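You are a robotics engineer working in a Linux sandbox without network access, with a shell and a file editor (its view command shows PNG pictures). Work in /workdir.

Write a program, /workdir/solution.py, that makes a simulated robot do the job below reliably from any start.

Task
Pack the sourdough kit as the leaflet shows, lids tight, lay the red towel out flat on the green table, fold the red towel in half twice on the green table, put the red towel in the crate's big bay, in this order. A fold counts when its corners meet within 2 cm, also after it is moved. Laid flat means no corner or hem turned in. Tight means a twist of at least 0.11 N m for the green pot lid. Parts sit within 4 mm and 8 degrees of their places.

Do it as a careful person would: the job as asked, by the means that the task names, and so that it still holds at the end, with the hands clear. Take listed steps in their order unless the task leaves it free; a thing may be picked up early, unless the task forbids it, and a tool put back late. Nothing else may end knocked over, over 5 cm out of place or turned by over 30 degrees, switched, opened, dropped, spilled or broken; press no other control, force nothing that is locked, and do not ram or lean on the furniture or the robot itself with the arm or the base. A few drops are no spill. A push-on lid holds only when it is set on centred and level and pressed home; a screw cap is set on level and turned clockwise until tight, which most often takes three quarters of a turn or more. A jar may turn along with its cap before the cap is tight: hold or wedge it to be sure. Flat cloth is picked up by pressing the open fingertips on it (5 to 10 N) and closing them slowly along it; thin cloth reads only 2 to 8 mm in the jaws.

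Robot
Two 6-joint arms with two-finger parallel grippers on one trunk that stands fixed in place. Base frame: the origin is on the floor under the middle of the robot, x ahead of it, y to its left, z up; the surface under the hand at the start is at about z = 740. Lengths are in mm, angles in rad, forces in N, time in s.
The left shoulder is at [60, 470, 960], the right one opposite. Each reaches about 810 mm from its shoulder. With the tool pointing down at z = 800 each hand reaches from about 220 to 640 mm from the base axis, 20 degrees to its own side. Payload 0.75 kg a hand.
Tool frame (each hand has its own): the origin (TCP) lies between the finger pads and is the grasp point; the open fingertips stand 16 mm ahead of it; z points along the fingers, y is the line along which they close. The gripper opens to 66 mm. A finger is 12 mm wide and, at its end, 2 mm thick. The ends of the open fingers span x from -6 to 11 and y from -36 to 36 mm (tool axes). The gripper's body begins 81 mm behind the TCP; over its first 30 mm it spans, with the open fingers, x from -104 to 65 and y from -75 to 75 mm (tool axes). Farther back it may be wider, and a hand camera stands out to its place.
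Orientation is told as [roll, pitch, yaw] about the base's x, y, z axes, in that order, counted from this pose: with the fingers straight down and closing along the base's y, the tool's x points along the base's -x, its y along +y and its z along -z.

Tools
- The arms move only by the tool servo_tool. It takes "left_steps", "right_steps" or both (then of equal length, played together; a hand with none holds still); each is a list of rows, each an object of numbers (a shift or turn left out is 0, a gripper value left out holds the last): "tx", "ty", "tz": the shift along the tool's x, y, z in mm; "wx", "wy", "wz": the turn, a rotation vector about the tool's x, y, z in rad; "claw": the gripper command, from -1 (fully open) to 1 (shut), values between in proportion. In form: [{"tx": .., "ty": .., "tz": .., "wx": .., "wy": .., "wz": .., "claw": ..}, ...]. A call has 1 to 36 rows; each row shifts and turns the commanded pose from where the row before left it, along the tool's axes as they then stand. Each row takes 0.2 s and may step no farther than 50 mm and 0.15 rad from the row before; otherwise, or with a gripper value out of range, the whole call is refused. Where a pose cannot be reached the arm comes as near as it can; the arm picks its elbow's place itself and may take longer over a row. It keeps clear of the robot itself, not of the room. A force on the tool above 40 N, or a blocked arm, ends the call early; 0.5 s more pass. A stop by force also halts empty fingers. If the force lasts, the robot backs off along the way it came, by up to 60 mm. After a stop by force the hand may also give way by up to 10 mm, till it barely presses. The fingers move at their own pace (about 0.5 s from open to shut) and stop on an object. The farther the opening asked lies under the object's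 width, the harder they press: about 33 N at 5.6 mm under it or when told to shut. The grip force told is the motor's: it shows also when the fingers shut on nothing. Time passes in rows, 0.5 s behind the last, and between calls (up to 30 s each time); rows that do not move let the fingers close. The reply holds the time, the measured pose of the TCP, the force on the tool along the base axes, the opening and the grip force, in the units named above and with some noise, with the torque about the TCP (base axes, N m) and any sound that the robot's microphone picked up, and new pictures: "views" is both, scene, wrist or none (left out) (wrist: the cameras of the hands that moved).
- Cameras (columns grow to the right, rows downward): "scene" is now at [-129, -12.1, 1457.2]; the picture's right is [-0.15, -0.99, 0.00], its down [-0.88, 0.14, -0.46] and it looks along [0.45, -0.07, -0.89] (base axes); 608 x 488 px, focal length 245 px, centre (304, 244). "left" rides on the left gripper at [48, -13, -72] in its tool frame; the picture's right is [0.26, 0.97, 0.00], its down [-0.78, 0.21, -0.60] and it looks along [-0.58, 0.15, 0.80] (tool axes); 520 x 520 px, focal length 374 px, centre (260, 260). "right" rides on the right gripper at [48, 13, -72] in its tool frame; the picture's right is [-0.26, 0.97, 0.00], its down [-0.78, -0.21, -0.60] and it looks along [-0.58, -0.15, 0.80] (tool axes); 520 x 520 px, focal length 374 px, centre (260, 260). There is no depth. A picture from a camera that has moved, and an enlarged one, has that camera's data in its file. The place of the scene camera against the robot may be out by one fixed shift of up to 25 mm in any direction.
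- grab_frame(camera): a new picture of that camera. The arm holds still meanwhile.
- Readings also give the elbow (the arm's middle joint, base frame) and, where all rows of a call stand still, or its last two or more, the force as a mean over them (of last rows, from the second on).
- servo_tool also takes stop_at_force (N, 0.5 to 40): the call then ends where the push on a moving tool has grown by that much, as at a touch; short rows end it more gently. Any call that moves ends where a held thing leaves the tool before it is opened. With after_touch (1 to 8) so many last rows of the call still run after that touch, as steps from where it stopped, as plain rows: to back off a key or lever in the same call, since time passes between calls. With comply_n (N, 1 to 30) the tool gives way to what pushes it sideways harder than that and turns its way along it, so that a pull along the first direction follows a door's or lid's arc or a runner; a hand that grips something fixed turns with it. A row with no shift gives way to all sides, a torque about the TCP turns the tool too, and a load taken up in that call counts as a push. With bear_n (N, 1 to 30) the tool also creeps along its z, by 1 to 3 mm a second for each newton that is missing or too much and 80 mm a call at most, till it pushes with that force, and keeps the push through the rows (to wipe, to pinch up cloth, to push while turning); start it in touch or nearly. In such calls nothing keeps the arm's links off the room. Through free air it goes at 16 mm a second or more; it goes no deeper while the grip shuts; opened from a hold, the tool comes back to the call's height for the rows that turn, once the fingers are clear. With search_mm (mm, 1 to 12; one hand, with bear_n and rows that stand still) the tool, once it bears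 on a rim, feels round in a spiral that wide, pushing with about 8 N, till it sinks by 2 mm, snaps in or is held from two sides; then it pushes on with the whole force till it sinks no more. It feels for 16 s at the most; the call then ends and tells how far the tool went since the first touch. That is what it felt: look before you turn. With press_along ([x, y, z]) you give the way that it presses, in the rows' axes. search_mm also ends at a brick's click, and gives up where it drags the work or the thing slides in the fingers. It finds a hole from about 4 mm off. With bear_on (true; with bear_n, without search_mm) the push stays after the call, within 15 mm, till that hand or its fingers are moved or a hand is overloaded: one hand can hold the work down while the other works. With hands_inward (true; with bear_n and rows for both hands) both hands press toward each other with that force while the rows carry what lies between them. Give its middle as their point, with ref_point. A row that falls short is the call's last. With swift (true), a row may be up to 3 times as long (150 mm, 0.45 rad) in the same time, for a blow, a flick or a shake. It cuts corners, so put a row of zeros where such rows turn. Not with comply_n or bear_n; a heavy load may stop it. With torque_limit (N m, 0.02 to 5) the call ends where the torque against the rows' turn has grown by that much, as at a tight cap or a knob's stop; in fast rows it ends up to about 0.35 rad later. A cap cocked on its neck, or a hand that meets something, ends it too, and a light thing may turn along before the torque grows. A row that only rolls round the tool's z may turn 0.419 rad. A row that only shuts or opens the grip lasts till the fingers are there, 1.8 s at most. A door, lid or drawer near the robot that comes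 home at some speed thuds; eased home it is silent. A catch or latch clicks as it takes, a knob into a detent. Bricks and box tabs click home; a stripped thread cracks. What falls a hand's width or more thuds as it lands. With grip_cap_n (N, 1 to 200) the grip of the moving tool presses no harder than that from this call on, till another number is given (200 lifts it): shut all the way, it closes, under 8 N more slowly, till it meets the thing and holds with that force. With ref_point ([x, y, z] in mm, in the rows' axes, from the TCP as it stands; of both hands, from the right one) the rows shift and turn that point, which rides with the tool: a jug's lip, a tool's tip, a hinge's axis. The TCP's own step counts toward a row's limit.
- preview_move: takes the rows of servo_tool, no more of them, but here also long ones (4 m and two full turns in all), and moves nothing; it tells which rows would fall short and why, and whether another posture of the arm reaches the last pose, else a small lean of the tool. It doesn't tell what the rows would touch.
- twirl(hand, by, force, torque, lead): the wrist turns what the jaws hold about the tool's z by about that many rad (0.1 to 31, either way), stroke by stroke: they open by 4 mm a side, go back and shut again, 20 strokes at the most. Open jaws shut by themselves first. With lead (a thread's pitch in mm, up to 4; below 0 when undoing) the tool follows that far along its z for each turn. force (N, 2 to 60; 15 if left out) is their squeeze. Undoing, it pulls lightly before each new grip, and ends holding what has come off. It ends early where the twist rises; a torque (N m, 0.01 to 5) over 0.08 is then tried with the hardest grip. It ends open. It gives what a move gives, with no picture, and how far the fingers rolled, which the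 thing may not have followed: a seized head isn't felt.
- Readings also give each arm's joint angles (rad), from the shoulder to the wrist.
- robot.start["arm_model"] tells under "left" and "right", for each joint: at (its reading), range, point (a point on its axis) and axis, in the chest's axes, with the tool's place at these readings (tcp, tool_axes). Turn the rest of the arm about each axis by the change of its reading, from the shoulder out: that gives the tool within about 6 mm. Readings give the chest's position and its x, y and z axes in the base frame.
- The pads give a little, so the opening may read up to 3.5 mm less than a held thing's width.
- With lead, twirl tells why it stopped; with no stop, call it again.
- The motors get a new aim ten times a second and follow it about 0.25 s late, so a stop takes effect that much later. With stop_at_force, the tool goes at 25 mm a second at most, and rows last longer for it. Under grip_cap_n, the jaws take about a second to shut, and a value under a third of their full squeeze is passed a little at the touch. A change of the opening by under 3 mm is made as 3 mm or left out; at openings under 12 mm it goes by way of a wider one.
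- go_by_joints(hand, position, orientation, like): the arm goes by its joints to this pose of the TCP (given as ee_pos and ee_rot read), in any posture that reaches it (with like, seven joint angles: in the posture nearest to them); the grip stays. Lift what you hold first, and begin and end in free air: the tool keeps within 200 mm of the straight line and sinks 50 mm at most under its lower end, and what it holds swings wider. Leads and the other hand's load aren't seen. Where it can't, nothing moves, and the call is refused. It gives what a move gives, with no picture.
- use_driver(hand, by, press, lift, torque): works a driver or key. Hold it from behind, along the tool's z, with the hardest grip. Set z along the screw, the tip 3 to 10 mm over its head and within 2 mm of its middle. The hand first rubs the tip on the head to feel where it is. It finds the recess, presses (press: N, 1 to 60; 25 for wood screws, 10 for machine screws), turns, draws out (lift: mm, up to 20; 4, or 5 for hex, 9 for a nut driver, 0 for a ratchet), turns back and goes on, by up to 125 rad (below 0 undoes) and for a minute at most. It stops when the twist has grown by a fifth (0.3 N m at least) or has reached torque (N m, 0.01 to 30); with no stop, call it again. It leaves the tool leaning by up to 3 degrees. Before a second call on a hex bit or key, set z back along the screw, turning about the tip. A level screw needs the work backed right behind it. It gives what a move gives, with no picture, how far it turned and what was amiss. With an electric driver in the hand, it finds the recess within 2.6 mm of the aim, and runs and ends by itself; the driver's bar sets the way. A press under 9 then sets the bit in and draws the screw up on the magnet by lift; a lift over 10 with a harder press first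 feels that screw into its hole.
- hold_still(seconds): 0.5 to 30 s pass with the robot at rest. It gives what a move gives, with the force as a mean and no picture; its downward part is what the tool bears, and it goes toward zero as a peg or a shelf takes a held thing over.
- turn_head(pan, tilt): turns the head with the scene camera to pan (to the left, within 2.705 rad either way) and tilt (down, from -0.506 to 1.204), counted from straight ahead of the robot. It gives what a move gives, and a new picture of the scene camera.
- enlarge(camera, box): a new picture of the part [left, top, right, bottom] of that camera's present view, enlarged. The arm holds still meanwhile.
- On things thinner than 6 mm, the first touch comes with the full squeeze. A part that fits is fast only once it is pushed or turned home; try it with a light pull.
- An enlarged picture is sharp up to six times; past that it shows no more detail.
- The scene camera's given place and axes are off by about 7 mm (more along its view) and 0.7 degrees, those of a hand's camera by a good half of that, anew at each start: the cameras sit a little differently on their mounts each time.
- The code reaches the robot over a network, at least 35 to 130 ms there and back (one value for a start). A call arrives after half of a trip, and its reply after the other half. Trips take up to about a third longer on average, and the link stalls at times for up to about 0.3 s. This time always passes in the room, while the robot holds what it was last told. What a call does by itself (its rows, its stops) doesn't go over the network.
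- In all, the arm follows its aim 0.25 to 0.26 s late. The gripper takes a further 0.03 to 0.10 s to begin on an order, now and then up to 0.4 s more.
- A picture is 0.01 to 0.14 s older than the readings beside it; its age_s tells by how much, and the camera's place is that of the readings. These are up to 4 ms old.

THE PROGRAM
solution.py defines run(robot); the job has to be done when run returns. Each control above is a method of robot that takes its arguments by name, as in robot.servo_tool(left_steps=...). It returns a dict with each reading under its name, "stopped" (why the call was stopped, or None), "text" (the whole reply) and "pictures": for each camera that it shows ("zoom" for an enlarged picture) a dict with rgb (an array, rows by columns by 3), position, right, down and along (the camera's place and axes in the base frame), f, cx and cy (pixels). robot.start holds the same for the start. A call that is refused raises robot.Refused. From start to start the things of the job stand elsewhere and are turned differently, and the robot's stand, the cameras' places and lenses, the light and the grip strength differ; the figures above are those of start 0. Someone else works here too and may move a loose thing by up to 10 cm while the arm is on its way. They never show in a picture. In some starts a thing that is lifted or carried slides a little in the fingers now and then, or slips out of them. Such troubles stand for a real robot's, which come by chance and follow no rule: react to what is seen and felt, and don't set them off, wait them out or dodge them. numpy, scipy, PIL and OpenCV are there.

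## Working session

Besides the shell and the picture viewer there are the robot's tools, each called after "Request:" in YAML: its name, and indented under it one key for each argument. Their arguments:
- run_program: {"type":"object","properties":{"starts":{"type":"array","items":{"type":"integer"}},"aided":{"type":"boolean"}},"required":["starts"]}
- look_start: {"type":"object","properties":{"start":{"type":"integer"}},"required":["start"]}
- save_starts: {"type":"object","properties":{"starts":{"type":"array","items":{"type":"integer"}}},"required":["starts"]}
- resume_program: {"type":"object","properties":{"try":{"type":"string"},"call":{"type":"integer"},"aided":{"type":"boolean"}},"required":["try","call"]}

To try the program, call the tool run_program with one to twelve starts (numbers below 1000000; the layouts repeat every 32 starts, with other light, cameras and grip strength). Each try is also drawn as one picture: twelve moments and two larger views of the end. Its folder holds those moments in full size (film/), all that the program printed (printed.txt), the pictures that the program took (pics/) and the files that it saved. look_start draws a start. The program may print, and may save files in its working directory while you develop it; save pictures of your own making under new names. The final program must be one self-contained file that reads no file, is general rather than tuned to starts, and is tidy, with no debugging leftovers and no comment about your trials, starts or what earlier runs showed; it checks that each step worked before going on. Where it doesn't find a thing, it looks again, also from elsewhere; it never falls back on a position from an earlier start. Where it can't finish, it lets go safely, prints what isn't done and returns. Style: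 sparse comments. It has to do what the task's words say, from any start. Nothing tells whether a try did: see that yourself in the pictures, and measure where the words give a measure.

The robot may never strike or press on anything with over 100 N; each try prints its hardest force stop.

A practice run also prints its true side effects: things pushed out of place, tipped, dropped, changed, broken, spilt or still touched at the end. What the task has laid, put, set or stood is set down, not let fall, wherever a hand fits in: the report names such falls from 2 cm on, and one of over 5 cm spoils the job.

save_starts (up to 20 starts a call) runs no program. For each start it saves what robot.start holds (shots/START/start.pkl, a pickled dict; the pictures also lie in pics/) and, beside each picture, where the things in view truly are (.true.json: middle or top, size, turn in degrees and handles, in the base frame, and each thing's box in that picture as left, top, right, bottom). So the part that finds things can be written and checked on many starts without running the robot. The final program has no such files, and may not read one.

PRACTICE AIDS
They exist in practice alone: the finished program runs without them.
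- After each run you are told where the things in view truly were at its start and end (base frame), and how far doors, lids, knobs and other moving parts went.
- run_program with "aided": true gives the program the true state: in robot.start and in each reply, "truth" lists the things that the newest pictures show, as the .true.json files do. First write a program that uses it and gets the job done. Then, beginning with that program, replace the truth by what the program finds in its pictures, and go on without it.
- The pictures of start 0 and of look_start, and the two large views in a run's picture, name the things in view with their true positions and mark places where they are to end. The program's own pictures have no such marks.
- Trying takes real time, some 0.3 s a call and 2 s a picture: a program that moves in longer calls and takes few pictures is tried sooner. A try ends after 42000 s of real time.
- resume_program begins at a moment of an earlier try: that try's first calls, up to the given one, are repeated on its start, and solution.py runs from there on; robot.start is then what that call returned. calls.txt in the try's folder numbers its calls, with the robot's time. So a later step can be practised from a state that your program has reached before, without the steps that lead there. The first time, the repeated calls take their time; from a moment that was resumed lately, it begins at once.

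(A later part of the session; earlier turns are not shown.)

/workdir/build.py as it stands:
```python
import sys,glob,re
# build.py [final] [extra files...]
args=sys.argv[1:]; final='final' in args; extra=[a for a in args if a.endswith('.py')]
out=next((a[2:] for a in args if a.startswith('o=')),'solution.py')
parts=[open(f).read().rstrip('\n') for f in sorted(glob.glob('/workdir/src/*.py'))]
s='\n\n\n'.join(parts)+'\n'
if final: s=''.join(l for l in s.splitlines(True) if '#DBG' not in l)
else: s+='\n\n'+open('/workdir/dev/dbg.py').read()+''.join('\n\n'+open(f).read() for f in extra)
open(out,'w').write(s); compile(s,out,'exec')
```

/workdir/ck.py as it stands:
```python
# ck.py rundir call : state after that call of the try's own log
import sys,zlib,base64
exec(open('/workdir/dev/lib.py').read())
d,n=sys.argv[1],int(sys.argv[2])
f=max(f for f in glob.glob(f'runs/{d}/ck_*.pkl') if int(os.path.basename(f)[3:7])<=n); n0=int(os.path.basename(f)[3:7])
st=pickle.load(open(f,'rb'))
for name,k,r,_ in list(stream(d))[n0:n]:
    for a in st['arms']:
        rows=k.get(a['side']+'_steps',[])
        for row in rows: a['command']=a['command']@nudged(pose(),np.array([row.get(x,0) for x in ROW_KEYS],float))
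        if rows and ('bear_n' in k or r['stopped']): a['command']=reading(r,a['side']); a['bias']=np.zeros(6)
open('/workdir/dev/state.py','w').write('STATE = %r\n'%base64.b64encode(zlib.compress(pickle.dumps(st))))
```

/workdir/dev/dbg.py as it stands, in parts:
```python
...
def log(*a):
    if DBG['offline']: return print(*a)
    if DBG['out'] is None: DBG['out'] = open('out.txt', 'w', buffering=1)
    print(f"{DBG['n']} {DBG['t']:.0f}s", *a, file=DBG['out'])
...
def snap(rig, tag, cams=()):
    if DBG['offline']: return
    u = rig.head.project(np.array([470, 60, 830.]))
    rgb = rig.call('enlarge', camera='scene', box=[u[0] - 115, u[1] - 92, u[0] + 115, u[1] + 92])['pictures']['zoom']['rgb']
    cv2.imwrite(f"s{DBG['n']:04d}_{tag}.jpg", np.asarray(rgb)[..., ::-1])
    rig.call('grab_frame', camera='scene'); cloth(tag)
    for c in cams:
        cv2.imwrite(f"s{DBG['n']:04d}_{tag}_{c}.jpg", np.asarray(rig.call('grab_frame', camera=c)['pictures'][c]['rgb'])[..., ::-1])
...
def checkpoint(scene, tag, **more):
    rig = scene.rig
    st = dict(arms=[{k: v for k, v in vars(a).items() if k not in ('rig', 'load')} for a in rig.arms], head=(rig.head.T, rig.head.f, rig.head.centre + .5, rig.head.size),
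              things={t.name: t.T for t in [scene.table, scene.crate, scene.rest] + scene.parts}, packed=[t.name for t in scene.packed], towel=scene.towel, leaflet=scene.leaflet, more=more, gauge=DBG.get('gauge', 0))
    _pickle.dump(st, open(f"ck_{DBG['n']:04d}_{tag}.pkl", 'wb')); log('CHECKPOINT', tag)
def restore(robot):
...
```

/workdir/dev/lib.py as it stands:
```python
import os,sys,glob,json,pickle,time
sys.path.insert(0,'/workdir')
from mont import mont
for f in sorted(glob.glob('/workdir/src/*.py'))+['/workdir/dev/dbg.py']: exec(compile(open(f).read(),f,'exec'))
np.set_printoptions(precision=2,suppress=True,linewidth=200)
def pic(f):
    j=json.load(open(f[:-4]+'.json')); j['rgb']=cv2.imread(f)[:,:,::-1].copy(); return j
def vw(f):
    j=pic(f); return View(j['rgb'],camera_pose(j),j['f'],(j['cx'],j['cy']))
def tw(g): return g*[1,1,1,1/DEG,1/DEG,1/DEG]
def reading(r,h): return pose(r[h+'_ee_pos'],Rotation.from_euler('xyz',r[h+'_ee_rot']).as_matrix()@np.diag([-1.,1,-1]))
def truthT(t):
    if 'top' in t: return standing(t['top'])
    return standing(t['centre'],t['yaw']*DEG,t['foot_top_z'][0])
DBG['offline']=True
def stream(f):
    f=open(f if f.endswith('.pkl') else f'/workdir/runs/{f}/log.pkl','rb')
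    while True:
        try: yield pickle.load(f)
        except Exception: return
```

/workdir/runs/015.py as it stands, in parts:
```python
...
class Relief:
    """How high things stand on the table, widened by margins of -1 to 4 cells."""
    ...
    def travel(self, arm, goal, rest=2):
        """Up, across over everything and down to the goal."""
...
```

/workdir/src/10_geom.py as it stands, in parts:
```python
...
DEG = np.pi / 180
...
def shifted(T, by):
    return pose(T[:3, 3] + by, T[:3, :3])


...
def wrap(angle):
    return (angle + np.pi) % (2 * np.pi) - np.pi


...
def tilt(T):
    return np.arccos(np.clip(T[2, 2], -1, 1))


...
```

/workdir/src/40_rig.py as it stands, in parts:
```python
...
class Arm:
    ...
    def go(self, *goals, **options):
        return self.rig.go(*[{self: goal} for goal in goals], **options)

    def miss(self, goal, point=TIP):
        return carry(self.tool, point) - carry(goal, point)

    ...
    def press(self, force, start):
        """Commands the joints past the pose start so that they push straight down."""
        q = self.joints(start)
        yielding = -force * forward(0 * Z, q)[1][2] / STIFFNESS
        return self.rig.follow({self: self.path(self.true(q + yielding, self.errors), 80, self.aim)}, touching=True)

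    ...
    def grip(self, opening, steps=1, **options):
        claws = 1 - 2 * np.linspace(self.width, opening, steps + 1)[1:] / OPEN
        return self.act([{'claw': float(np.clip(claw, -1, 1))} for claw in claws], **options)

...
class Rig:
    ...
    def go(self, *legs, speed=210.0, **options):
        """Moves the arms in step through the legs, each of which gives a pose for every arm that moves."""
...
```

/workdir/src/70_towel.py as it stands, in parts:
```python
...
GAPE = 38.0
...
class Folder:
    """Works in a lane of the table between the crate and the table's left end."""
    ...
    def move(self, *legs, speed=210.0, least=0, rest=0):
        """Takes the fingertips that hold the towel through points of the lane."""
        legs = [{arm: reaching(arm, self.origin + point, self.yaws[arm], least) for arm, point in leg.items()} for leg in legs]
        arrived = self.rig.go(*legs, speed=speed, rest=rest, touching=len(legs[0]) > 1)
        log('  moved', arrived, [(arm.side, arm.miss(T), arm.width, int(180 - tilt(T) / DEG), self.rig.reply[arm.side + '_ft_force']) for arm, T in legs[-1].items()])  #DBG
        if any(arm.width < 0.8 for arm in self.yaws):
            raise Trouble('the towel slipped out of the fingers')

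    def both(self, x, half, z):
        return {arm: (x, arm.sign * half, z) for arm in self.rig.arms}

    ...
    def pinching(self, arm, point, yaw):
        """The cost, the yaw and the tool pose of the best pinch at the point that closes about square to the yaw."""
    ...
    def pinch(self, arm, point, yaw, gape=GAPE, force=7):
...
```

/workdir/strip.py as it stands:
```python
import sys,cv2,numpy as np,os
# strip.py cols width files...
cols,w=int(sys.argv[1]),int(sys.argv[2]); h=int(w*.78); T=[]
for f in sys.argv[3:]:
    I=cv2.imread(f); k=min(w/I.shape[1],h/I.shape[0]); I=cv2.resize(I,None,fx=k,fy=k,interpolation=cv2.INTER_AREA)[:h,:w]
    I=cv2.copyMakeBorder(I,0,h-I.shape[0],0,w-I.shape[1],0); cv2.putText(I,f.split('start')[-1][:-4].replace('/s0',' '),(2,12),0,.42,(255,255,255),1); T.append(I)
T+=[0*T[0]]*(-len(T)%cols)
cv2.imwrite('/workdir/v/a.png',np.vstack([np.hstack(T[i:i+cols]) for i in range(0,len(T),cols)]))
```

```bash
cd /workdir; grep -v lower runs/016_start22/out.txt | cut -c1-200; head -2 runs/016_start22/calls.txt; tail -1 runs/016_start22/calls.txt; python3 strip.py 3 420 runs/016_start22/s0*.jpg
```

```text
2 293s   moved True [('left', array([-0.3, -0.3, -5.6]), 2.8, 30, [9.8, -4.1, 2.5]), ('right', array([ 0.1,  0.3, -6.9]), 2.2, 30, [10.7, 5.8, 3.8])]
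5 299s   moved True [('left', array([-0.1, -0.9, -3.1]), 2.8, 0, [0.9, 0.2, 2.9]), ('right', array([-1.1, -1.2, -0.6]), 2.2, 0, [0.5, 1.0, 2.7])]
7 299s   look area 0.362 [([426, 80], 110), ([344, 247], 139), ([311, 288], 13), ([331, -209], 63), ([473, -64], 101)]
12 306s   look area 0.452 [([432, 93], 113), ([345, 251], 138), ([309, 287], 18), ([229, -113], 125), ([246, -139], 78), ([469, -46], 99)]
17 315s   down [-1.4 -1.4 -0.1]
18 328s pinch right [443.2 -36.  742. ] yaw -22 lean 0 [ 2.   6.  -0.1] 2.5 [-2.4, -2.9, 10.3]
19 329s   lifted [-0.9  0.7 13.1] 2.2
20 334s   moved True [('left', array([-0.9, -2.2, -1. ]), 2.8, 0, [5.5, -7.6, 3.3]), ('right', array([-1.2,  2.3, -0. ]), 2.2, 0, [4.9, 8.6, 4.0])]
22 334s CHECKPOINT edge
23 341s   moved True [('left', array([-2.2, -5.2, -0. ]), 2.8, 15, [-5.1, 2.1, 2.4]), ('right', array([-2.1,  2.2,  0.8]), 2.2, 15, [-13.9, -7.5, 1.8])]
28 354s   look area 0.754 [([660, 200], 108), ([632, 218], 121), ([429, 233], 89), ([381, -144], 75), ([646, -141], 102)]
30 354s CHECKPOINT end
1 4.0 s servo_tool
2 5.2 s turn_head
167 354.5 s grab_frame
```

View /workdir/v/a.png

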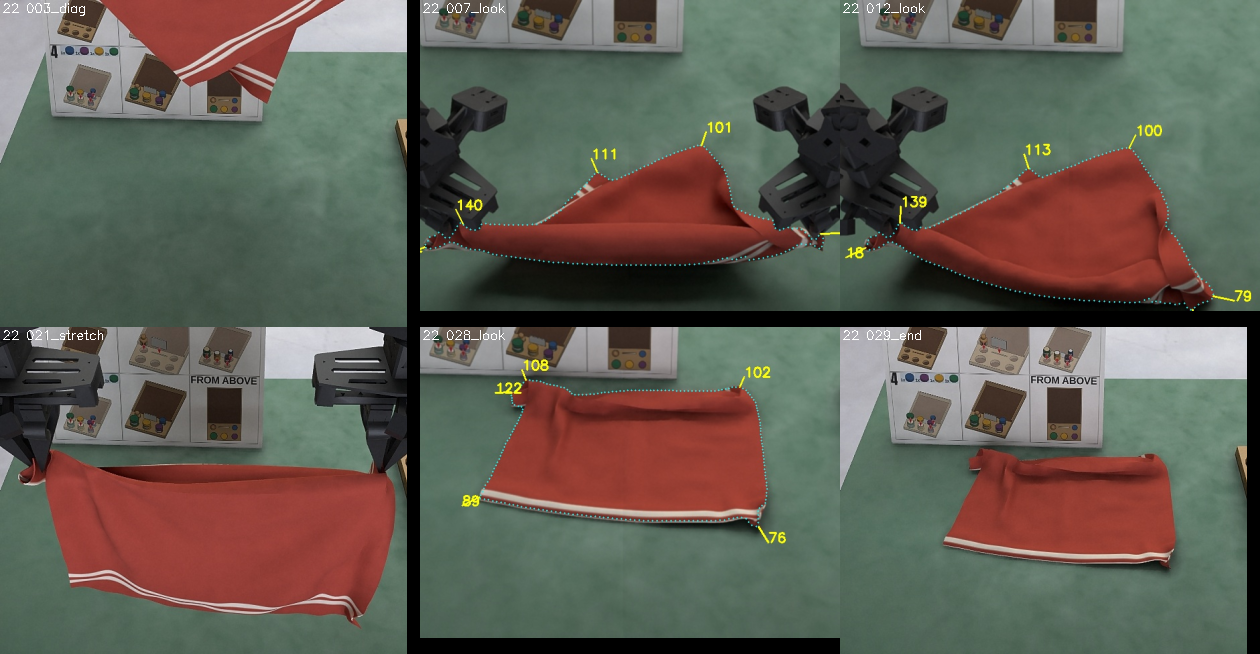

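```bash
cd /workdir && python3 ck.py 016_start22 30 && cat > dev/x4.py <<'E'
def pinch2(f, arm, point, yaw, gape=GAPE, force=9, steps=6):
    cost, yaw, T = f.pinching(arm, point, yaw)
    arm.grip(gape)
    Relief(f.scene, 'towel').travel(arm, shifted(T, 45 * Z), 1)
    arm.go(shifted(T, 10 * Z), speed=70)
    arm.aim = arm.tool
    arm.press(force, T)
    log('  down', arm.miss(T), f.rig.reply[arm.side + '_ft_force'])
    arm.grip(0, steps)
    log('pinch', arm.side, point, 'yaw %.0f lean %.0f' % (wrap(yaw) / DEG, 180 - tilt(T) / DEG), arm.miss(T), arm.width, f.rig.reply[arm.side + '_ft_force'])
    arm.go(shifted(T, 15 * Z), speed=60)
    log('  lifted', arm.miss(T), arm.width)
    if arm.width > 0.8: f.yaws[arm] = yaw
    return arm.width > 0.8
def run(robot):
    rig, s, _ = restore(robot)
    f = Folder(rig, s); L, R = rig.arms
    for arm, p, yaw in ((L, (446, 213, 742), -45), (R, (400, -125, 742), 45)):
        if not pinch2(f, arm, np.array(p, float), yaw * DEG): f.pinch(arm, np.array(p, float), yaw * DEG)
    f.move(f.both(-20, 168, 15), speed=100); snap(rig, 'dragged')
    f.move(f.both(100, 168, 200), f.both(250, 172, 350), rest=3); snap(rig, 'up')
    checkpoint(s, 'up')
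    for name, way in (('a', [(350, 310), (200, 260), (0, 40)]), ('b', [(350, 300), (230, 240), (0, 40)]), ('c', [(350, 310), (60, 210), (0, 120)])):
        f.move(f.both(150, 172, 350), f.both(350, 172, 350), rest=2)
        f.move(*[f.both(x, 172, z) for x, z in way], speed=160); snap(rig, name)
    checkpoint(s, 'end')
E
python3 build.py dev/state.py dev/x4.py
```

```text
(no output)
```

Request:
resume_program:
  try: "016_start22"
  call: 167
  aided: true

```text
start 22: the program ran to its end; ended at 424 s after 31 calls; force stops 0; side effects: sk starter on the floor; sk starter lid on the floor; sk flour on the floor; sk flour lid on the floor; sk seed on the floor; sk seed lid on the floor; picture: runs/017_start22/film.png
truly, at the start (base frame, mm): sourdough kit crate middle [525.0, -515.0, 758.0], turned 180.0 degrees; starter pot middle [608.0, 69.0, 771.0], turned 156.0 degrees; flour pot middle [675.0, -157.0, 768.0], turned 171.0 degrees; seed pot middle [490.0, 357.0, 765.0], turned 122.0 degrees; salt pot middle [613.0, 162.0, 762.0], turned 88.0 degrees; round flour brush middle [378.0, 231.0, 768.0], turned 169.0 degrees; small bowl scraper middle [353.0, 123.0, 776.0], turned -84.0 degrees; green pot lid middle [390.0, 303.0, 747.0], turned -5.0 degrees; yellow pot lid middle [524.0, -105.0, 747.0], turned -3.0 degrees; purple pot lid middle [556.0, 274.0, 747.0], turned 161.0 degrees; blue pot lid middle [258.0, 308.0, 747.0], turned -137.0 degrees; red towel middle [388.0, -181.0, 757.0], its own corners [[448.0, -111.0, 741.0], [517.0, -213.0, 745.0], [344.0, -190.0, 741.0], [311.0, -79.0, 742.0]], 28% lying open; green table top [550.0, -170.0, 740.0], turned -90.0 degrees; crate's big bay top [525.0, -577.0, 745.0],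 turned 180.0 degrees; scraper rest middle [353.0, 123.0, 749.0], turned -84.0 degrees
truly, at the end (base frame, mm): sourdough kit crate middle [525.0, -515.0, 758.0], turned 180.0 degrees; blue pot lid middle [259.0, 384.0, 747.0], turned -139.0 degrees; red towel middle [353.0, 13.0, 781.0], its own corners [[487.0, -176.0, 742.0], [266.0, -170.0, 863.0], [307.0, 194.0, 852.0], [488.0, 213.0, 741.0]], 59% lying open; green table top [550.0, -170.0, 740.0], turned -90.0 degrees; crate's big bay top [525.0, -577.0, 745.0], turned 180.0 degrees
```

```bash
cd /workdir; grep -v lower runs/017_start22/out.txt | cut -c1-170 | head -12; python3 strip.py 3 420 runs/017_start22/s0*.jpg
```

```text
5 364s   down [-1.6  0.3  0.6] [-4.0, 3.2, 11.5]
6 371s pinch left [446. 213. 742.] yaw -45 lean 0 [-1.8 -3.5  0.8] 3.1 [-1.8, 1.4, 11.6]
7 372s   lifted [-0.6 -3.2 14.7] 2.5
11 381s   down [-0.7 -0.9 -0.6] [-0.4, -0.7, 10.4]
12 384s pinch right [ 400. -125.  742.] yaw 45 lean 0 [-3.5  3.  -0.1] 2.0 [-0.6, -0.4, 11.9]
13 385s   lifted [-2.6  2.  13. ] 1.7
14 388s   moved True [('left', array([ 2.5, -0.3,  0.9]), 2.8, 0, [3.6, -5.3, -3.7]), ('right', array([2.2, 0.4, 0.7]), 1.7, 0, [3.4, 5.9, -2.9])]
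16 388s   CLOTH dragged [[557, -185, 741], [257, -171, 753], [284, 204, 751], [504, 199, 741]] 0.78 770.0 {}
17 393s   moved True [('left', array([-2.8, -5.7, -1.3]), 2.5, 24, [-11.0, 4.6, -6.4]), ('right', array([-1.8,  0.4, -1.1]), 1.7, 27, [-8.3, -3.0, -4.6])]
19 393s   CLOTH up [[555, -158, 791], [513, -166, 1080], [555, 195, 1080], [602, 217, 835]] 0.13 1102.0 {}
19 393s CHECKPOINT up
20 397s   moved True [('left', array([-2.1, -4.2, -0.9]), 2.5, 45, [-5.7, 0.7, -0.3]), ('right', array([0.7, 1.8, 2.2]), 1.7, 48, [1.7, 1.4, 3.8])]
```

View /workdir/v/a.png

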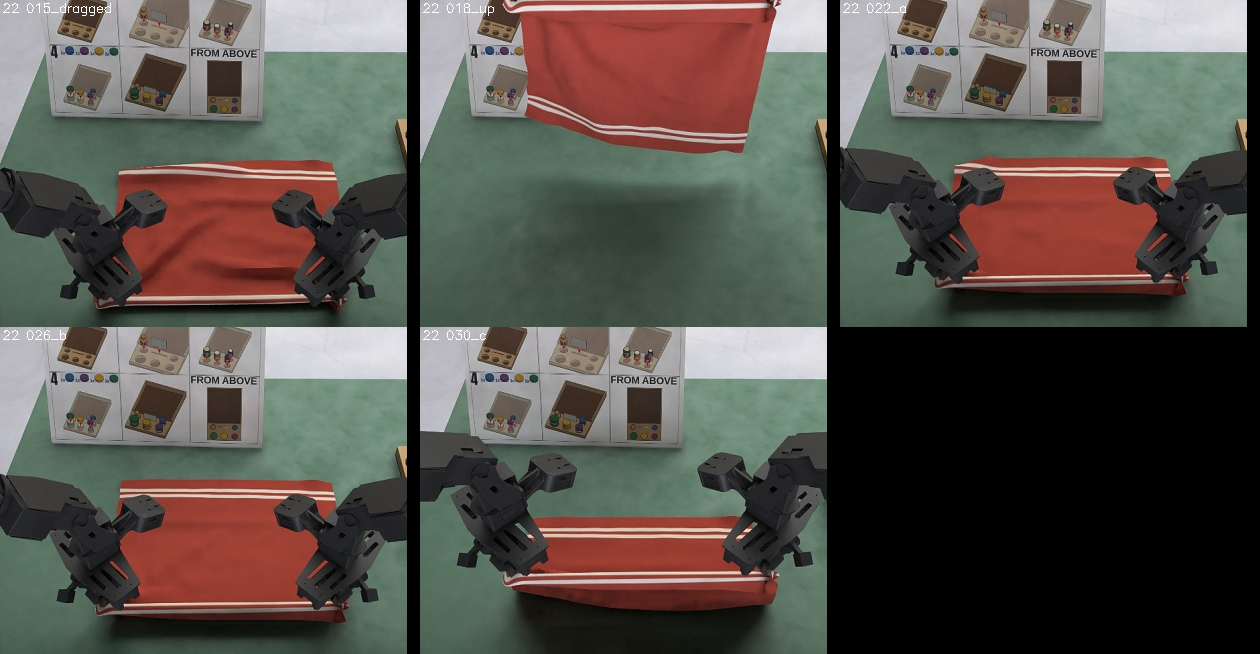

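```bash
cd /workdir && ls && wc -l src/*.py dev/*.py && cat build.py && cat src/00* 2>/dev/null; cat src/10_geom.py
```

```text
build.py
camerr.py
ck.py
dev
lay.py
mont.py
pics
runs
shots
solution.py
src
start0
strip.py
v
    93 src/10_geom.py
   371 src/20_view.py
    40 src/30_kin.py
   253 src/40_rig.py
   248 src/50_scene.py
    65 src/55_plan.py
   419 src/60_kit.py
   180 src/70_towel.py
    29 dev/an1.py
    40 dev/base0.py
    15 dev/col0.py
    11 dev/crate0.py
    68 dev/crate1.py
    83 dev/dbg.py
    17 dev/fin0.py
    17 dev/geo0.py
    14 dev/h1.py
    20 dev/h2.py
    33 dev/h3.py
    32 dev/kin0.py
    20 dev/lib.py
    18 dev/plan_pic.py
    35 dev/replay.py
     1 dev/state.py
    21 dev/t1.py
    21 dev/t10.py
     5 dev/t11.py
    41 dev/t12.py
    38 dev/t13.py
    15 dev/t14.py
    13 dev/t15.py
     7 dev/t16.py
    11 dev/t17.py
     7 dev/t18.py
     7 dev/t19.py
    40 dev/t2.py
    28 dev/t3.py
    35 dev/t4.py
    10 dev/t5.py
    20 dev/t6.py
    13 dev/t7.py
     9 dev/t8.py
    18 dev/t9.py
    21 dev/vis0.py
     7 dev/x1.py
    25 dev/x2.py
    47 dev/x3.py
    26 dev/x4.py
  2607 total
import sys,glob,re
# build.py [final] [extra files...]
args=sys.argv[1:]; final='final' in args; extra=[a for a in args if a.endswith('.py')]
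out=next((a[2:] for a in args if a.startswith('o=')),'solution.py')
parts=[open(f).read().rstrip('\n') for f in sorted(glob.glob('/workdir/src/*.py'))]
s='\n\n\n'.join(parts)+'\n'
if final: s=''.join(l for l in s.splitlines(True) if '#DBG' not in l)
else: s+='\n\n'+open('/workdir/dev/dbg.py').read()+''.join('\n\n'+open(f).read() for f in extra)
open(out,'w').write(s); compile(s,out,'exec')
"""Packs the sourdough kit, lays out and folds the red towel and puts it in the crate's bay."""
import collections
import contextlib
import itertools

import cv2
import numpy as np
from scipy import ndimage
from scipy.spatial.transform import Rotation

TABLE = 740.0
DEG = np.pi / 180
X, Y, Z = np.eye(3)
norm = np.linalg.norm


class Trouble(Exception):
    """A step did not work."""


# ---------------------------------------------------------------- geometry

def first(option):
    return option[0]


def spin(vector):
    return cv2.Rodrigues(np.asarray(vector, float))[0]


def pose(p=(0, 0, 0), R=np.eye(3)):
    T = np.eye(4)
    T[:3, :3], T[:3, 3] = R, p
    return T


def standing(xy, yaw=0.0, z=TABLE):
    return pose([xy[0], xy[1], z], spin(yaw * Z))


def inverse(T):
    return pose(-T[:3, :3].T @ T[:3, 3], T[:3, :3].T)


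def carry(T, points):
    return np.asarray(points, float) @ T[:3, :3].T + T[:3, 3]


def shifted(T, by):
    return pose(T[:3, 3] + by, T[:3, :3])


def nudged(T, twist):
    return pose(T[:3, 3] + twist[:3], spin(twist[3:]) @ T[:3, :3])


def gap(A, B):
    return np.r_[B[:3, 3] - A[:3, 3], Rotation.from_matrix(B[:3, :3] @ A[:3, :3].T).as_rotvec()]


def unit(v):
    v = np.asarray(v, float)
    return v / (norm(v, axis=-1, keepdims=True) + 1e-12)


def wrap(angle):
    return (angle + np.pi) % (2 * np.pi) - np.pi


def bearing(v):
    return np.arctan2(v[1], v[0])


def heading(angle):
    return np.array([np.cos(angle), np.sin(angle), 0.0])


def tilt(T):
    return np.arccos(np.clip(T[2, 2], -1, 1))


def upright(T, p):
    return standing(p, bearing(T[:3, 0]), p[2])


def spread(*sigmas):
    """Covariance of a twist from three deviations in mm and three in degrees."""
    return np.diag((np.array(sigmas, float) * [1, 1, 1, DEG, DEG, DEG] + 1e-5) ** 2)


def downward(yaw, lean=0.0):
    """Tool axes with the fingers pointing down, leaning toward the bearing yaw."""
    return spin(yaw * Z) @ spin((np.pi - lean) * Y)
```

```bash
cd /workdir && cat src/20_view.py src/30_kin.py
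```

```text
# ---------------------------------------------------------------- pictures

# Each tint is a stretch in the plane of log(R/G) and log(B/G), with a tolerance.
TINTS = {
    'table': ((-.22, -.13), (-.29, -.19), .10),
    'green': ((-.60, -.28), (-1.2, -.48), .19),
    'yellow': ((.17, -.72), (.32, -1.9), .20),
    'blue': ((-.36, .24), (-.8, .55), .20),
    'purple': ((.22, .22), (.65, .65), .16),
    'red': ((.66, -.13), (1.7, -.3), .24),
    'wood': ((.12, -.24), (.30, -.60), .11),
    'grey': ((.01, -.07), (-.01, .06), .10),
}


class View:
    """A picture and the pose T of its camera."""

    def __init__(self, rgb, T, f, centre):
        self.T, self.f, self.centre = T, f, np.asarray(centre) - 0.5
        self.rgb = cv2.GaussianBlur(np.asarray(rgb, np.float32), (0, 0), 0.8)
        self.size = np.array(self.rgb.shape[1::-1])
        self.clear = np.ones(self.rgb.shape[:2], np.float32)
        logs = np.log(self.rgb + 6)
        self.chroma = logs[..., ::2] - logs[..., 1:2]
        usual = np.float32([-.255, -.155])
        table = self.chroma[::4, ::4].reshape(-1, 2)
        table = table[norm(table - usual, axis=1) < .16]
        if len(table) > 200:
            self.chroma -= np.median(table, 0) - usual
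        self.maps = {}

    @property
    def eye(self):
        return self.T[:3, 3]

    def tint(self, name):
        if name not in self.maps:
            if name == 'white':
                self.maps[name] = self.tint('grey') * np.clip(self.rgb[..., 1] / 40 - 2, 0, 1)
            else:
                a, b, tolerance = map(np.float32, TINTS[name])
                along = np.clip((self.chroma - a) @ (b - a) / ((b - a) @ (b - a)), 0, 1)
                off = norm(self.chroma - a - along[..., None] * (b - a), axis=2)
                self.maps[name] = np.clip(2 - 1.5 * off / tolerance, 0, 1)
        return self.maps[name]

    def project(self, points):
        d = (np.asarray(points) - self.eye) @ self.T[:3, :3]
        return d[..., :2] / np.maximum(d[..., 2:], 1) * self.f + self.centre

    def onto(self, pixels, z):
        d = (np.asarray(pixels) - self.centre) / self.f @ self.T[:3, :2].T + self.T[:3, 2]
        return self.eye + d * (z - self.eye[2]) / d[..., 2:]

    def sees(self, points):
        return sample(self.clear, self.project(points)) > 0.99


def sample(image, pixels):
    grid = np.asarray(pixels, np.float32)
    if not grid.size:
        return np.zeros(grid.shape[:-1] + image.shape[2:])
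    values = cv2.remap(image, grid.reshape(-1, grid.shape[-2], 2), None, cv2.INTER_LINEAR)
    return values.reshape(grid.shape[:-1] + image.shape[2:])


def camera_pose(picture):
    axes = np.array([picture['right'], picture['down'], picture['along']], float).T
    return pose(picture['position'], Rotation.from_matrix(axes).as_matrix())


def blobs(mask, least):
    """The connected patches of a mask, largest first."""
    count, labels, stats, _ = cv2.connectedComponentsWithStats(np.uint8(mask))
    order = sorted(range(1, count), key=lambda k: -stats[k, 4])
    return [labels == k for k in order if stats[k, 4] >= least]


# ---------------------------------------------------------------- shapes

def drum(radius, low, high):
    return np.array([-radius, -radius, low]), np.array([radius, radius, high]), True


def block(low, high):
    return np.array(low, float), np.array(high, float), False


def line(a, b, out, step):
    """Edge samples: each a point, the edge's direction and the way out of the coloured side."""
    a, b = np.array(a, float), np.array(b, float)
    count = int(np.clip(norm(b - a) / step, 1, 120))
    points = a + (np.arange(count)[:, None] + 0.5) / count * (b - a)
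    return np.stack(np.broadcast_arrays(points, unit(b - a), out), 1)


def ring(centre, radius, step, outward=1.0, rise=0.0):
    angles = np.linspace(0, 2 * np.pi, int(2 * np.pi * radius / step) + 6, endpoint=False)
    radial = np.c_[np.cos(angles), np.sin(angles), 0 * angles]
    return np.stack([centre + radius * radial, np.cross(Z, radial), outward * radial + rise * Z], 1)


def drum_outline(low, high, eye, step):
    radius, edges = high[0], []
    for z, side in ((low[2], -1), (high[2], 1)):
        rim = ring(z * Z, radius, step, 0.7, 0.7 * side)
        wall_shows = rim[:, 0, :2] @ eye[:2] > radius ** 2
        edges.append(rim[wall_shows != (side * (eye[2] - z) > 0)])
    if norm(eye[:2]) > radius:
        for side in (-1, 1):
            out = heading(bearing(eye) + side * np.arccos(radius / norm(eye[:2])))
            edges.append(line(radius * out + low[2] * Z, radius * out + high[2] * Z, out, step))
    return edges


def block_outline(low, high, eye, step):
    faces = [(k, side, bound[k]) for k in range(3) for side, bound in ((-1, low), (1, high))]
    edges = []
    for i, si, ci in faces:
        for j, sj, cj in faces:
            if i != j and si * (eye[i] - ci) > 0 >= sj * (eye[j] - cj):
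                a, b, out = low.copy(), high.copy(), np.zeros(3)
                a[[i, j]] = b[[i, j]] = ci, cj
                out[[i, j]] = 0.7 * si, 0.7 * sj
                edges.append(line(a, b, out, step))
    return edges


class Thing:
    """A rigid thing made of drums and blocks; T is the pose of the middle of its foot."""

    def __init__(self, name, tint, solids, rims=(), seat=None):
        self.name, self.tint, self.solids, self.rims, self.seat = name, tint, solids, rims, seat
        self.is_round = solids[0][2]
        self.radius = max(high[0] for _, high, _ in solids)
        self.width = 2 * max(high[1] for _, high, _ in solids)
        self.height = max([high[2] for _, high, _ in solids] + [centre[2] for centre, _ in rims])
        self.T = None

    @property
    def foot(self):
        return self.T[:3, 3]

    @property
    def middle(self):
        return carry(self.T, self.height / 2 * Z)

    @property
    def top(self):
        return max(carry(self.T, corners)[:, 2].max() for corners in self.corners())

    def corners(self):
        """For each solid, points that span it, in the thing's own frame."""
        for low, high, is_round in self.solids:
            plan = (ring(0 * Z, high[0], 12)[:, 0, :2] if is_round else
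                    [(x, y) for x in np.linspace(low[0], high[0], 5) for y in (low[1], high[1])])
            yield np.array([[x, y, z] for x, y in plan for z in (low[2], high[2])])

    def cast(self, eye, points):
        """Where the rays from the eye first meet the thing; 1 is at the points."""
        back = inverse(self.T)
        o = carry(back, eye)
        d = carry(back, points) - o + 1e-9
        nearest = np.full(len(d), np.inf)
        for low, high, is_round in self.solids:
            a, b = (low - o) / d, (high - o) / d
            near, far = np.minimum(a, b).max(1), np.maximum(a, b).min(1)
            if is_round:
                A, B = (d[:, :2] ** 2).sum(1), d[:, :2] @ o[:2]
                root = np.sqrt(np.maximum(B * B - A * (o[:2] @ o[:2] - high[0] ** 2), 0))
                near, far = np.maximum(near, (-B - root) / A), np.minimum(far, (root - B) / A)
            nearest = np.where((0 < near) & (near < far), np.minimum(nearest, near), nearest)
        return nearest

    def contour(self, eye, step):
        return np.vstack([edge for low, high, is_round in self.solids
                          for edge in (drum_outline if is_round else block_outline)(low, high, eye, step)])

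    def markings(self, step):
        return [ring(np.array(centre, float), radius, step, -1.0) for centre, radius in self.rims]

    def outline(self, view):
        step = 4 * norm(view.eye - self.middle) / view.f
        contour = self.contour(carry(inverse(self.T), view.eye), step)
        edges = np.vstack([contour] + self.markings(step)) @ self.T[:3, :3].T
        edges[:, 0] += self.foot
        meets = self.cast(view.eye, edges[:, 0] + 0.8 * edges[:, 2])
        return edges[np.where(np.arange(len(edges)) < len(contour), np.isinf(meets), meets > 0.999)]


class Crate(Thing):
    DECK, FLOOR = 23.0, 5.0
    HOLES = ((-78, -161, 27.3), (0, -161, 24.85), (78, -161, 22.4), (78, -95, 19.9), (-82, -95, 20.4))
    SLOT = np.array([0, -93.0, 0])
    BAY = np.array([0, 62.0, FLOOR])

    def __init__(self):
        solids = [block((-126, -195, 0), (126, -65, self.DECK)), block((-126, 190, 0), (126, 195, 36)),
                  block((-126, -65, 0), (-121, 195, 36)), block((121, -65, 0), (126, 195, 36))]
        super().__init__('crate', 'wood', solids, [((x, y, self.DECK), r) for x, y, r in self.HOLES])

    def contour(self, eye, step):
        edges = super().contour(eye, step)
        inside = (np.abs(edges[:, 0, :2]) < (125, 194)).all(1)
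        edges[inside, 0, 2] = np.maximum(edges[inside, 0, 2], self.FLOOR)
        return edges

    def markings(self, step):
        slot = self.SLOT + self.DECK * Z
        sides = [line(slot + side * across - along, slot + side * across + along, -side * unit(across), step)
                 for across, along in ((3.05 * Y, 40 * X), (41.3 * X, 2 * Y)) for side in (-1, 1)]
        return super().markings(step) + sides


class Table(Thing):
    def __init__(self):
        super().__init__('table', 'table', [block((-350, -600, -25), (350, 600, 0))])

    def contour(self, eye, step):
        edges = super().contour(eye, step)
        return edges[edges[:, 0, 2] > -0.1]


class Fingers(Thing):
    """The two wedges of a gripper, in its tool frame."""

    def __init__(self, opening):
        super().__init__('fingers', 'grey', [drum(1, 0, 1)])
        self.opening, self.T = opening, pose()

    def hulls(self, view, length):
        for side in (-1, 1):
            corners = np.array([[x, side * (self.opening / 2 + y), 15.7 - d] for d in (0, length)
                                for x in (8.4 + .196 * d, -1.6 - .353 * d) for y in (.095 * d, 1.65 + .445 * d)])
            yield corners[cv2.convexHull(np.float32(view.project(corners)), returnPoints=False)[:, 0]]

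    def outline(self, view):
        edges = np.vstack([line(a, b, unit(np.cross(b - a, a - view.eye)), 0.8)
                           for hull in self.hulls(view, 30) for a, b in zip(hull, np.roll(hull, -1, 0))])
        return edges[edges[:, 0, 2] > -6]

    def mask(self, view):
        for hull in self.hulls(view, 75):
            corners = np.int32(view.project(hull))
            cv2.fillConvexPoly(view.clear, corners, 0.0)
            cv2.polylines(view.clear, [corners], True, 0.0, 5)


# ---------------------------------------------------------------- fitting shapes to pictures

def trace(view, thing, others=()):
    """The thing's visible edge points, their pixels and their outward normals in the picture."""
    edges = thing.outline(view)
    edges = edges[view.sees(edges[:, 0])]
    for other in others:
        if other is not thing:
            behind = np.inf if other.tint == thing.tint else 1.0
            edges = edges[(other.cast(view.eye, edges[:, 0] + 1.5 * edges[:, 2] + 1.5 * Z) >= behind)
                          & (other.cast(view.eye, edges[:, 0] - edges[:, 2] + 1.5 * Z) >= 1.0)]
    pixels = view.project(edges[:, 0])
    normals = unit(view.project(edges[:, 0] + edges[:, 1]) - pixels)[:, ::-1] * (1, -1)
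    outward = ((view.project(edges[:, 0] + edges[:, 2]) - pixels) * normals).sum(1)
    return edges[:, 0], pixels, normals * np.sign(outward)[:, None]


def probe(view, tint, pixels, normals, reach, any_edge=False):
    """How far out along each normal the picture's edge lies, and how distinct it is (0 to 1)."""
    steps = np.arange(-reach - 3.5, reach + 3.6, 0.5)
    grid = pixels[:, None] + steps[:, None] * normals[:, None]
    beside = normals[:, None, ::-1] * (1.2, -1.2)
    rgb = (sample(view.rgb, grid + beside) + sample(view.rgb, grid - beside)) / 2
    member, clear = sample(view.tint(tint), grid), sample(view.clear, grid) > 0.99
    change = (rgb[:, 4:-8] - rgb[:, 8:-4]) / (rgb.mean((1, 2), keepdims=True) + 20)
    contrast = norm(change, axis=2)
    fitting = np.maximum(member[:, :-12] - member[:, 12:], 0)
    if tint in ('wood', 'white'):
        fitting = np.maximum(fitting, member[:, :-12] * np.minimum(change[..., 0] * 8, 1))
    if any_edge:
        fitting = np.maximum(fitting, np.minimum(5 * contrast, 0.7))
    fitting *= clear[:, :-12] & clear[:, 12:]
    before, middle, after = contrast[:, :-2], contrast[:, 1:-1], contrast[:, 2:]
    fitting = fitting[:, 1:-1] * (middle >= np.maximum(before, after))
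    offsets = steps[7:-7] + (after - before) / np.maximum(8 * middle - 4 * before - 4 * after, 1e-3)
    best = np.arange(len(pixels)), (middle * fitting * np.exp(-0.5 * (steps[7:-7] / reach) ** 2)).argmax(1)
    return np.clip(offsets[best], -reach, reach), fitting[best]


def match(view, traces, reach, width=3):
    """The shift of the traced outlines, within reach pixels, that best agrees with the tints."""
    span = np.arange(-(reach // width), reach // width + 1) * width
    shifts = np.stack(np.meshgrid(span, span), -1).reshape(-1, 1, 2)
    score, count = np.zeros(len(shifts)), 8
    for tint, (_, pixels, normals) in traces:
        if len(pixels):
            some = slice(None, None, 1 + len(pixels) // 120)
            at, out = pixels[some] + shifts, width * normals[some]
            inside, outside = sample(view.tint(tint), at - out), sample(view.tint(tint), at + out)
            if tint == 'wood':
                darker = sample(view.rgb, at + out)[..., 0] / (sample(view.rgb, at - out)[..., 0] + 1)
                outside = outside * np.clip(5 * darker - 3.7, 0, 1)
            score += (inside * (1 - outside) * sample(view.clear, at + out)).sum(1)
            count += at.shape[1]
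    best = score.argmax()
    return score[best] / count, shifts[best, 0]


def slide(view, thing, poses, shifts):
    """Leaves the thing at the pose and shift whose outline lies best on the picture's edges."""
    soft = cv2.GaussianBlur(np.log(view.rgb + 15), (0, 0), 2.5)
    slopes = [cv2.Sobel(soft, cv2.CV_32F, 1 - k, k) * view.clear[..., None] for k in (0, 1)]
    options = []
    for thing.T in poses:
        points, _, normals = (values[::3] for values in trace(view, thing))
        if len(points) > 8:
            pixels = view.project(points + shifts[:, None])
            across = norm(sum(sample(slopes[k], pixels) * normals[:, k, None] for k in (0, 1)), axis=2)
            scores = np.tanh(across / 0.5).mean(1) - 0.003 * norm(shifts, axis=1)
            options.append((scores.max(), shifted(thing.T, shifts[scores.argmax()])))
    thing.T = max(options, key=first, default=(0, thing.T))[1]


def aim(view, things, others, reach, rolls=(0,)):
    """Turns the camera so that the outlines of the things roughly cover them."""
    start, options = view.T, []
    for roll in rolls:
        view.T = start @ pose(R=spin(roll * DEG * Z))
        score, shift = match(view, [(thing.tint, trace(view, thing, others)) for thing in things], reach, 4)
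        options.append((score, view.T @ pose(R=spin(np.array([shift[1], -shift[0], 0]) * 0.85 / view.f))))
    view.T = max(options, key=first)[1]


def align(view, loose, others=(), camera=spread(0, 0, 0, 0, 0, 0), reaches=(6, 4, 2.5, 2), start=None, any_edge=False):
    """Moves the camera and the loose things ({thing: covariance}) till their edges meet the picture's.

    Returns the share of each thing's outline that was found, and the camera's new covariance."""
    bodies = [view] + list(loose)
    origins = [view.T if start is None else start] + [thing.T for thing in loose]
    prior = np.zeros((6 * len(bodies),) * 2)
    for k, covariance in enumerate([camera] + list(loose.values())):
        prior[6 * k:6 * k + 6, 6 * k:6 * k + 6] = np.linalg.inv(covariance)
    found, normal = dict.fromkeys(loose, 0.0), prior
    for reach in reaches:
        slopes, offsets, strengths = [], [], []
        for k, thing in enumerate(loose, 1):
            points, pixels, normals = trace(view, thing, others)
            if len(points) < 4:
                continue
            offset, strength = probe(view, thing.tint, pixels, normals, reach, any_edge)
            found[thing] = ((strength > 0.3) & (np.abs(offset) < 1.5)).sum() / (len(points) + 8)
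            depth = (points - view.eye) @ view.T[:3, 2]
            pull = np.c_[view.f * normals, -((pixels - view.centre) * normals).sum(1)] / depth[:, None]
            pull = pull @ view.T[:3, :3].T
            slope = np.zeros((len(points), len(prior)))
            slope[:, :6] = -np.c_[pull, np.cross(points - view.eye, pull)]
            slope[:, 6 * k:6 * k + 6] = np.c_[pull, np.cross(points - thing.foot, pull)]
            slopes.append(slope)
            offsets.append(offset)
            strengths.append(strength * (strength > 0.2))
        if not slopes:
            break
        slope, offset, strength = np.vstack(slopes), np.concatenate(offsets), np.concatenate(strengths)
        gone = np.concatenate([gap(origin, body.T) for origin, body in zip(origins, bodies)])
        step = np.zeros(len(prior))
        for scale in (1, 0.5, 0.35, 0.3):
            weight = strength / (1 + ((offset - slope @ step) / (scale * reach)) ** 2) ** 2
            normal = slope.T @ (weight[:, None] * slope) + prior
            step = np.linalg.solve(normal, slope.T @ (weight * offset) - prior @ gone)
        for body, twist in zip(bodies, step.reshape(-1, 6)):
            body.T = nudged(body.T, twist)
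    return found, np.linalg.inv(normal)[:6, :6]
# ---------------------------------------------------------------- arm geometry

UPPER = np.array([59.4, 0, 300.0])
LINKS = (0 * Z, UPPER, 300 * Z, 0 * Z, 199.7 * Z, 0 * Z)
AXES = (Z, Y, Y, Z, Y, Z)
REACH = 602.0


def forward(shoulder, q):
    """The tool pose and its Jacobian."""
    p, R, joints = shoulder, np.eye(3), []
    for axis, link, angle in zip(AXES, LINKS, q):
        joints.append((p, R @ axis))
        R = R @ spin(axis * angle)
        p = p + R @ link
    return pose(p, R), np.array([np.r_[np.cross(axis, p - at), axis] for at, axis in joints]).T


def wrist(T):
    return carry(T, -LINKS[4])


def backward(shoulder, T):
    w = wrist(T) - shoulder
    a, b = norm(UPPER), norm(LINKS[2])
    d = min(norm(w), a + b - 0.01)
    rise = np.arccos((a * a + d * d - b * b) / (2 * a * d))
    bend = np.arccos((d * d - a * a - b * b) / (2 * a * b))
    crook = np.arctan2(UPPER[0], UPPER[2])
    q = [bearing(w), np.arctan2(norm(w[:2]), w[2]) - rise - crook, bend + crook]
    R = (spin(q[0] * Z) @ spin((q[1] + q[2]) * Y)).T @ T[:3, :3]
    return np.array(q + [bearing(R[:, 2]), np.arccos(np.clip(R[2, 2], -1, 1)), np.arctan2(R[2, 1], -R[2, 0])])


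def weight_moments(q):
    """Roughly what each joint bears of the arm's weight, in N m."""
    T, J = forward(0 * Z, q)
    hand = J[2] + np.cross(J[3:].T, -110 * T[:3, 2])[:, 2]
    upper, fore = (spin(q[1] * Y) @ UPPER)[0], 300 * np.sin(q[1] + q[2])
    return (-7 * hand + [0, 12 * upper + 4 * fore, 4 * fore, 0, 0, 0]) / 1000
```

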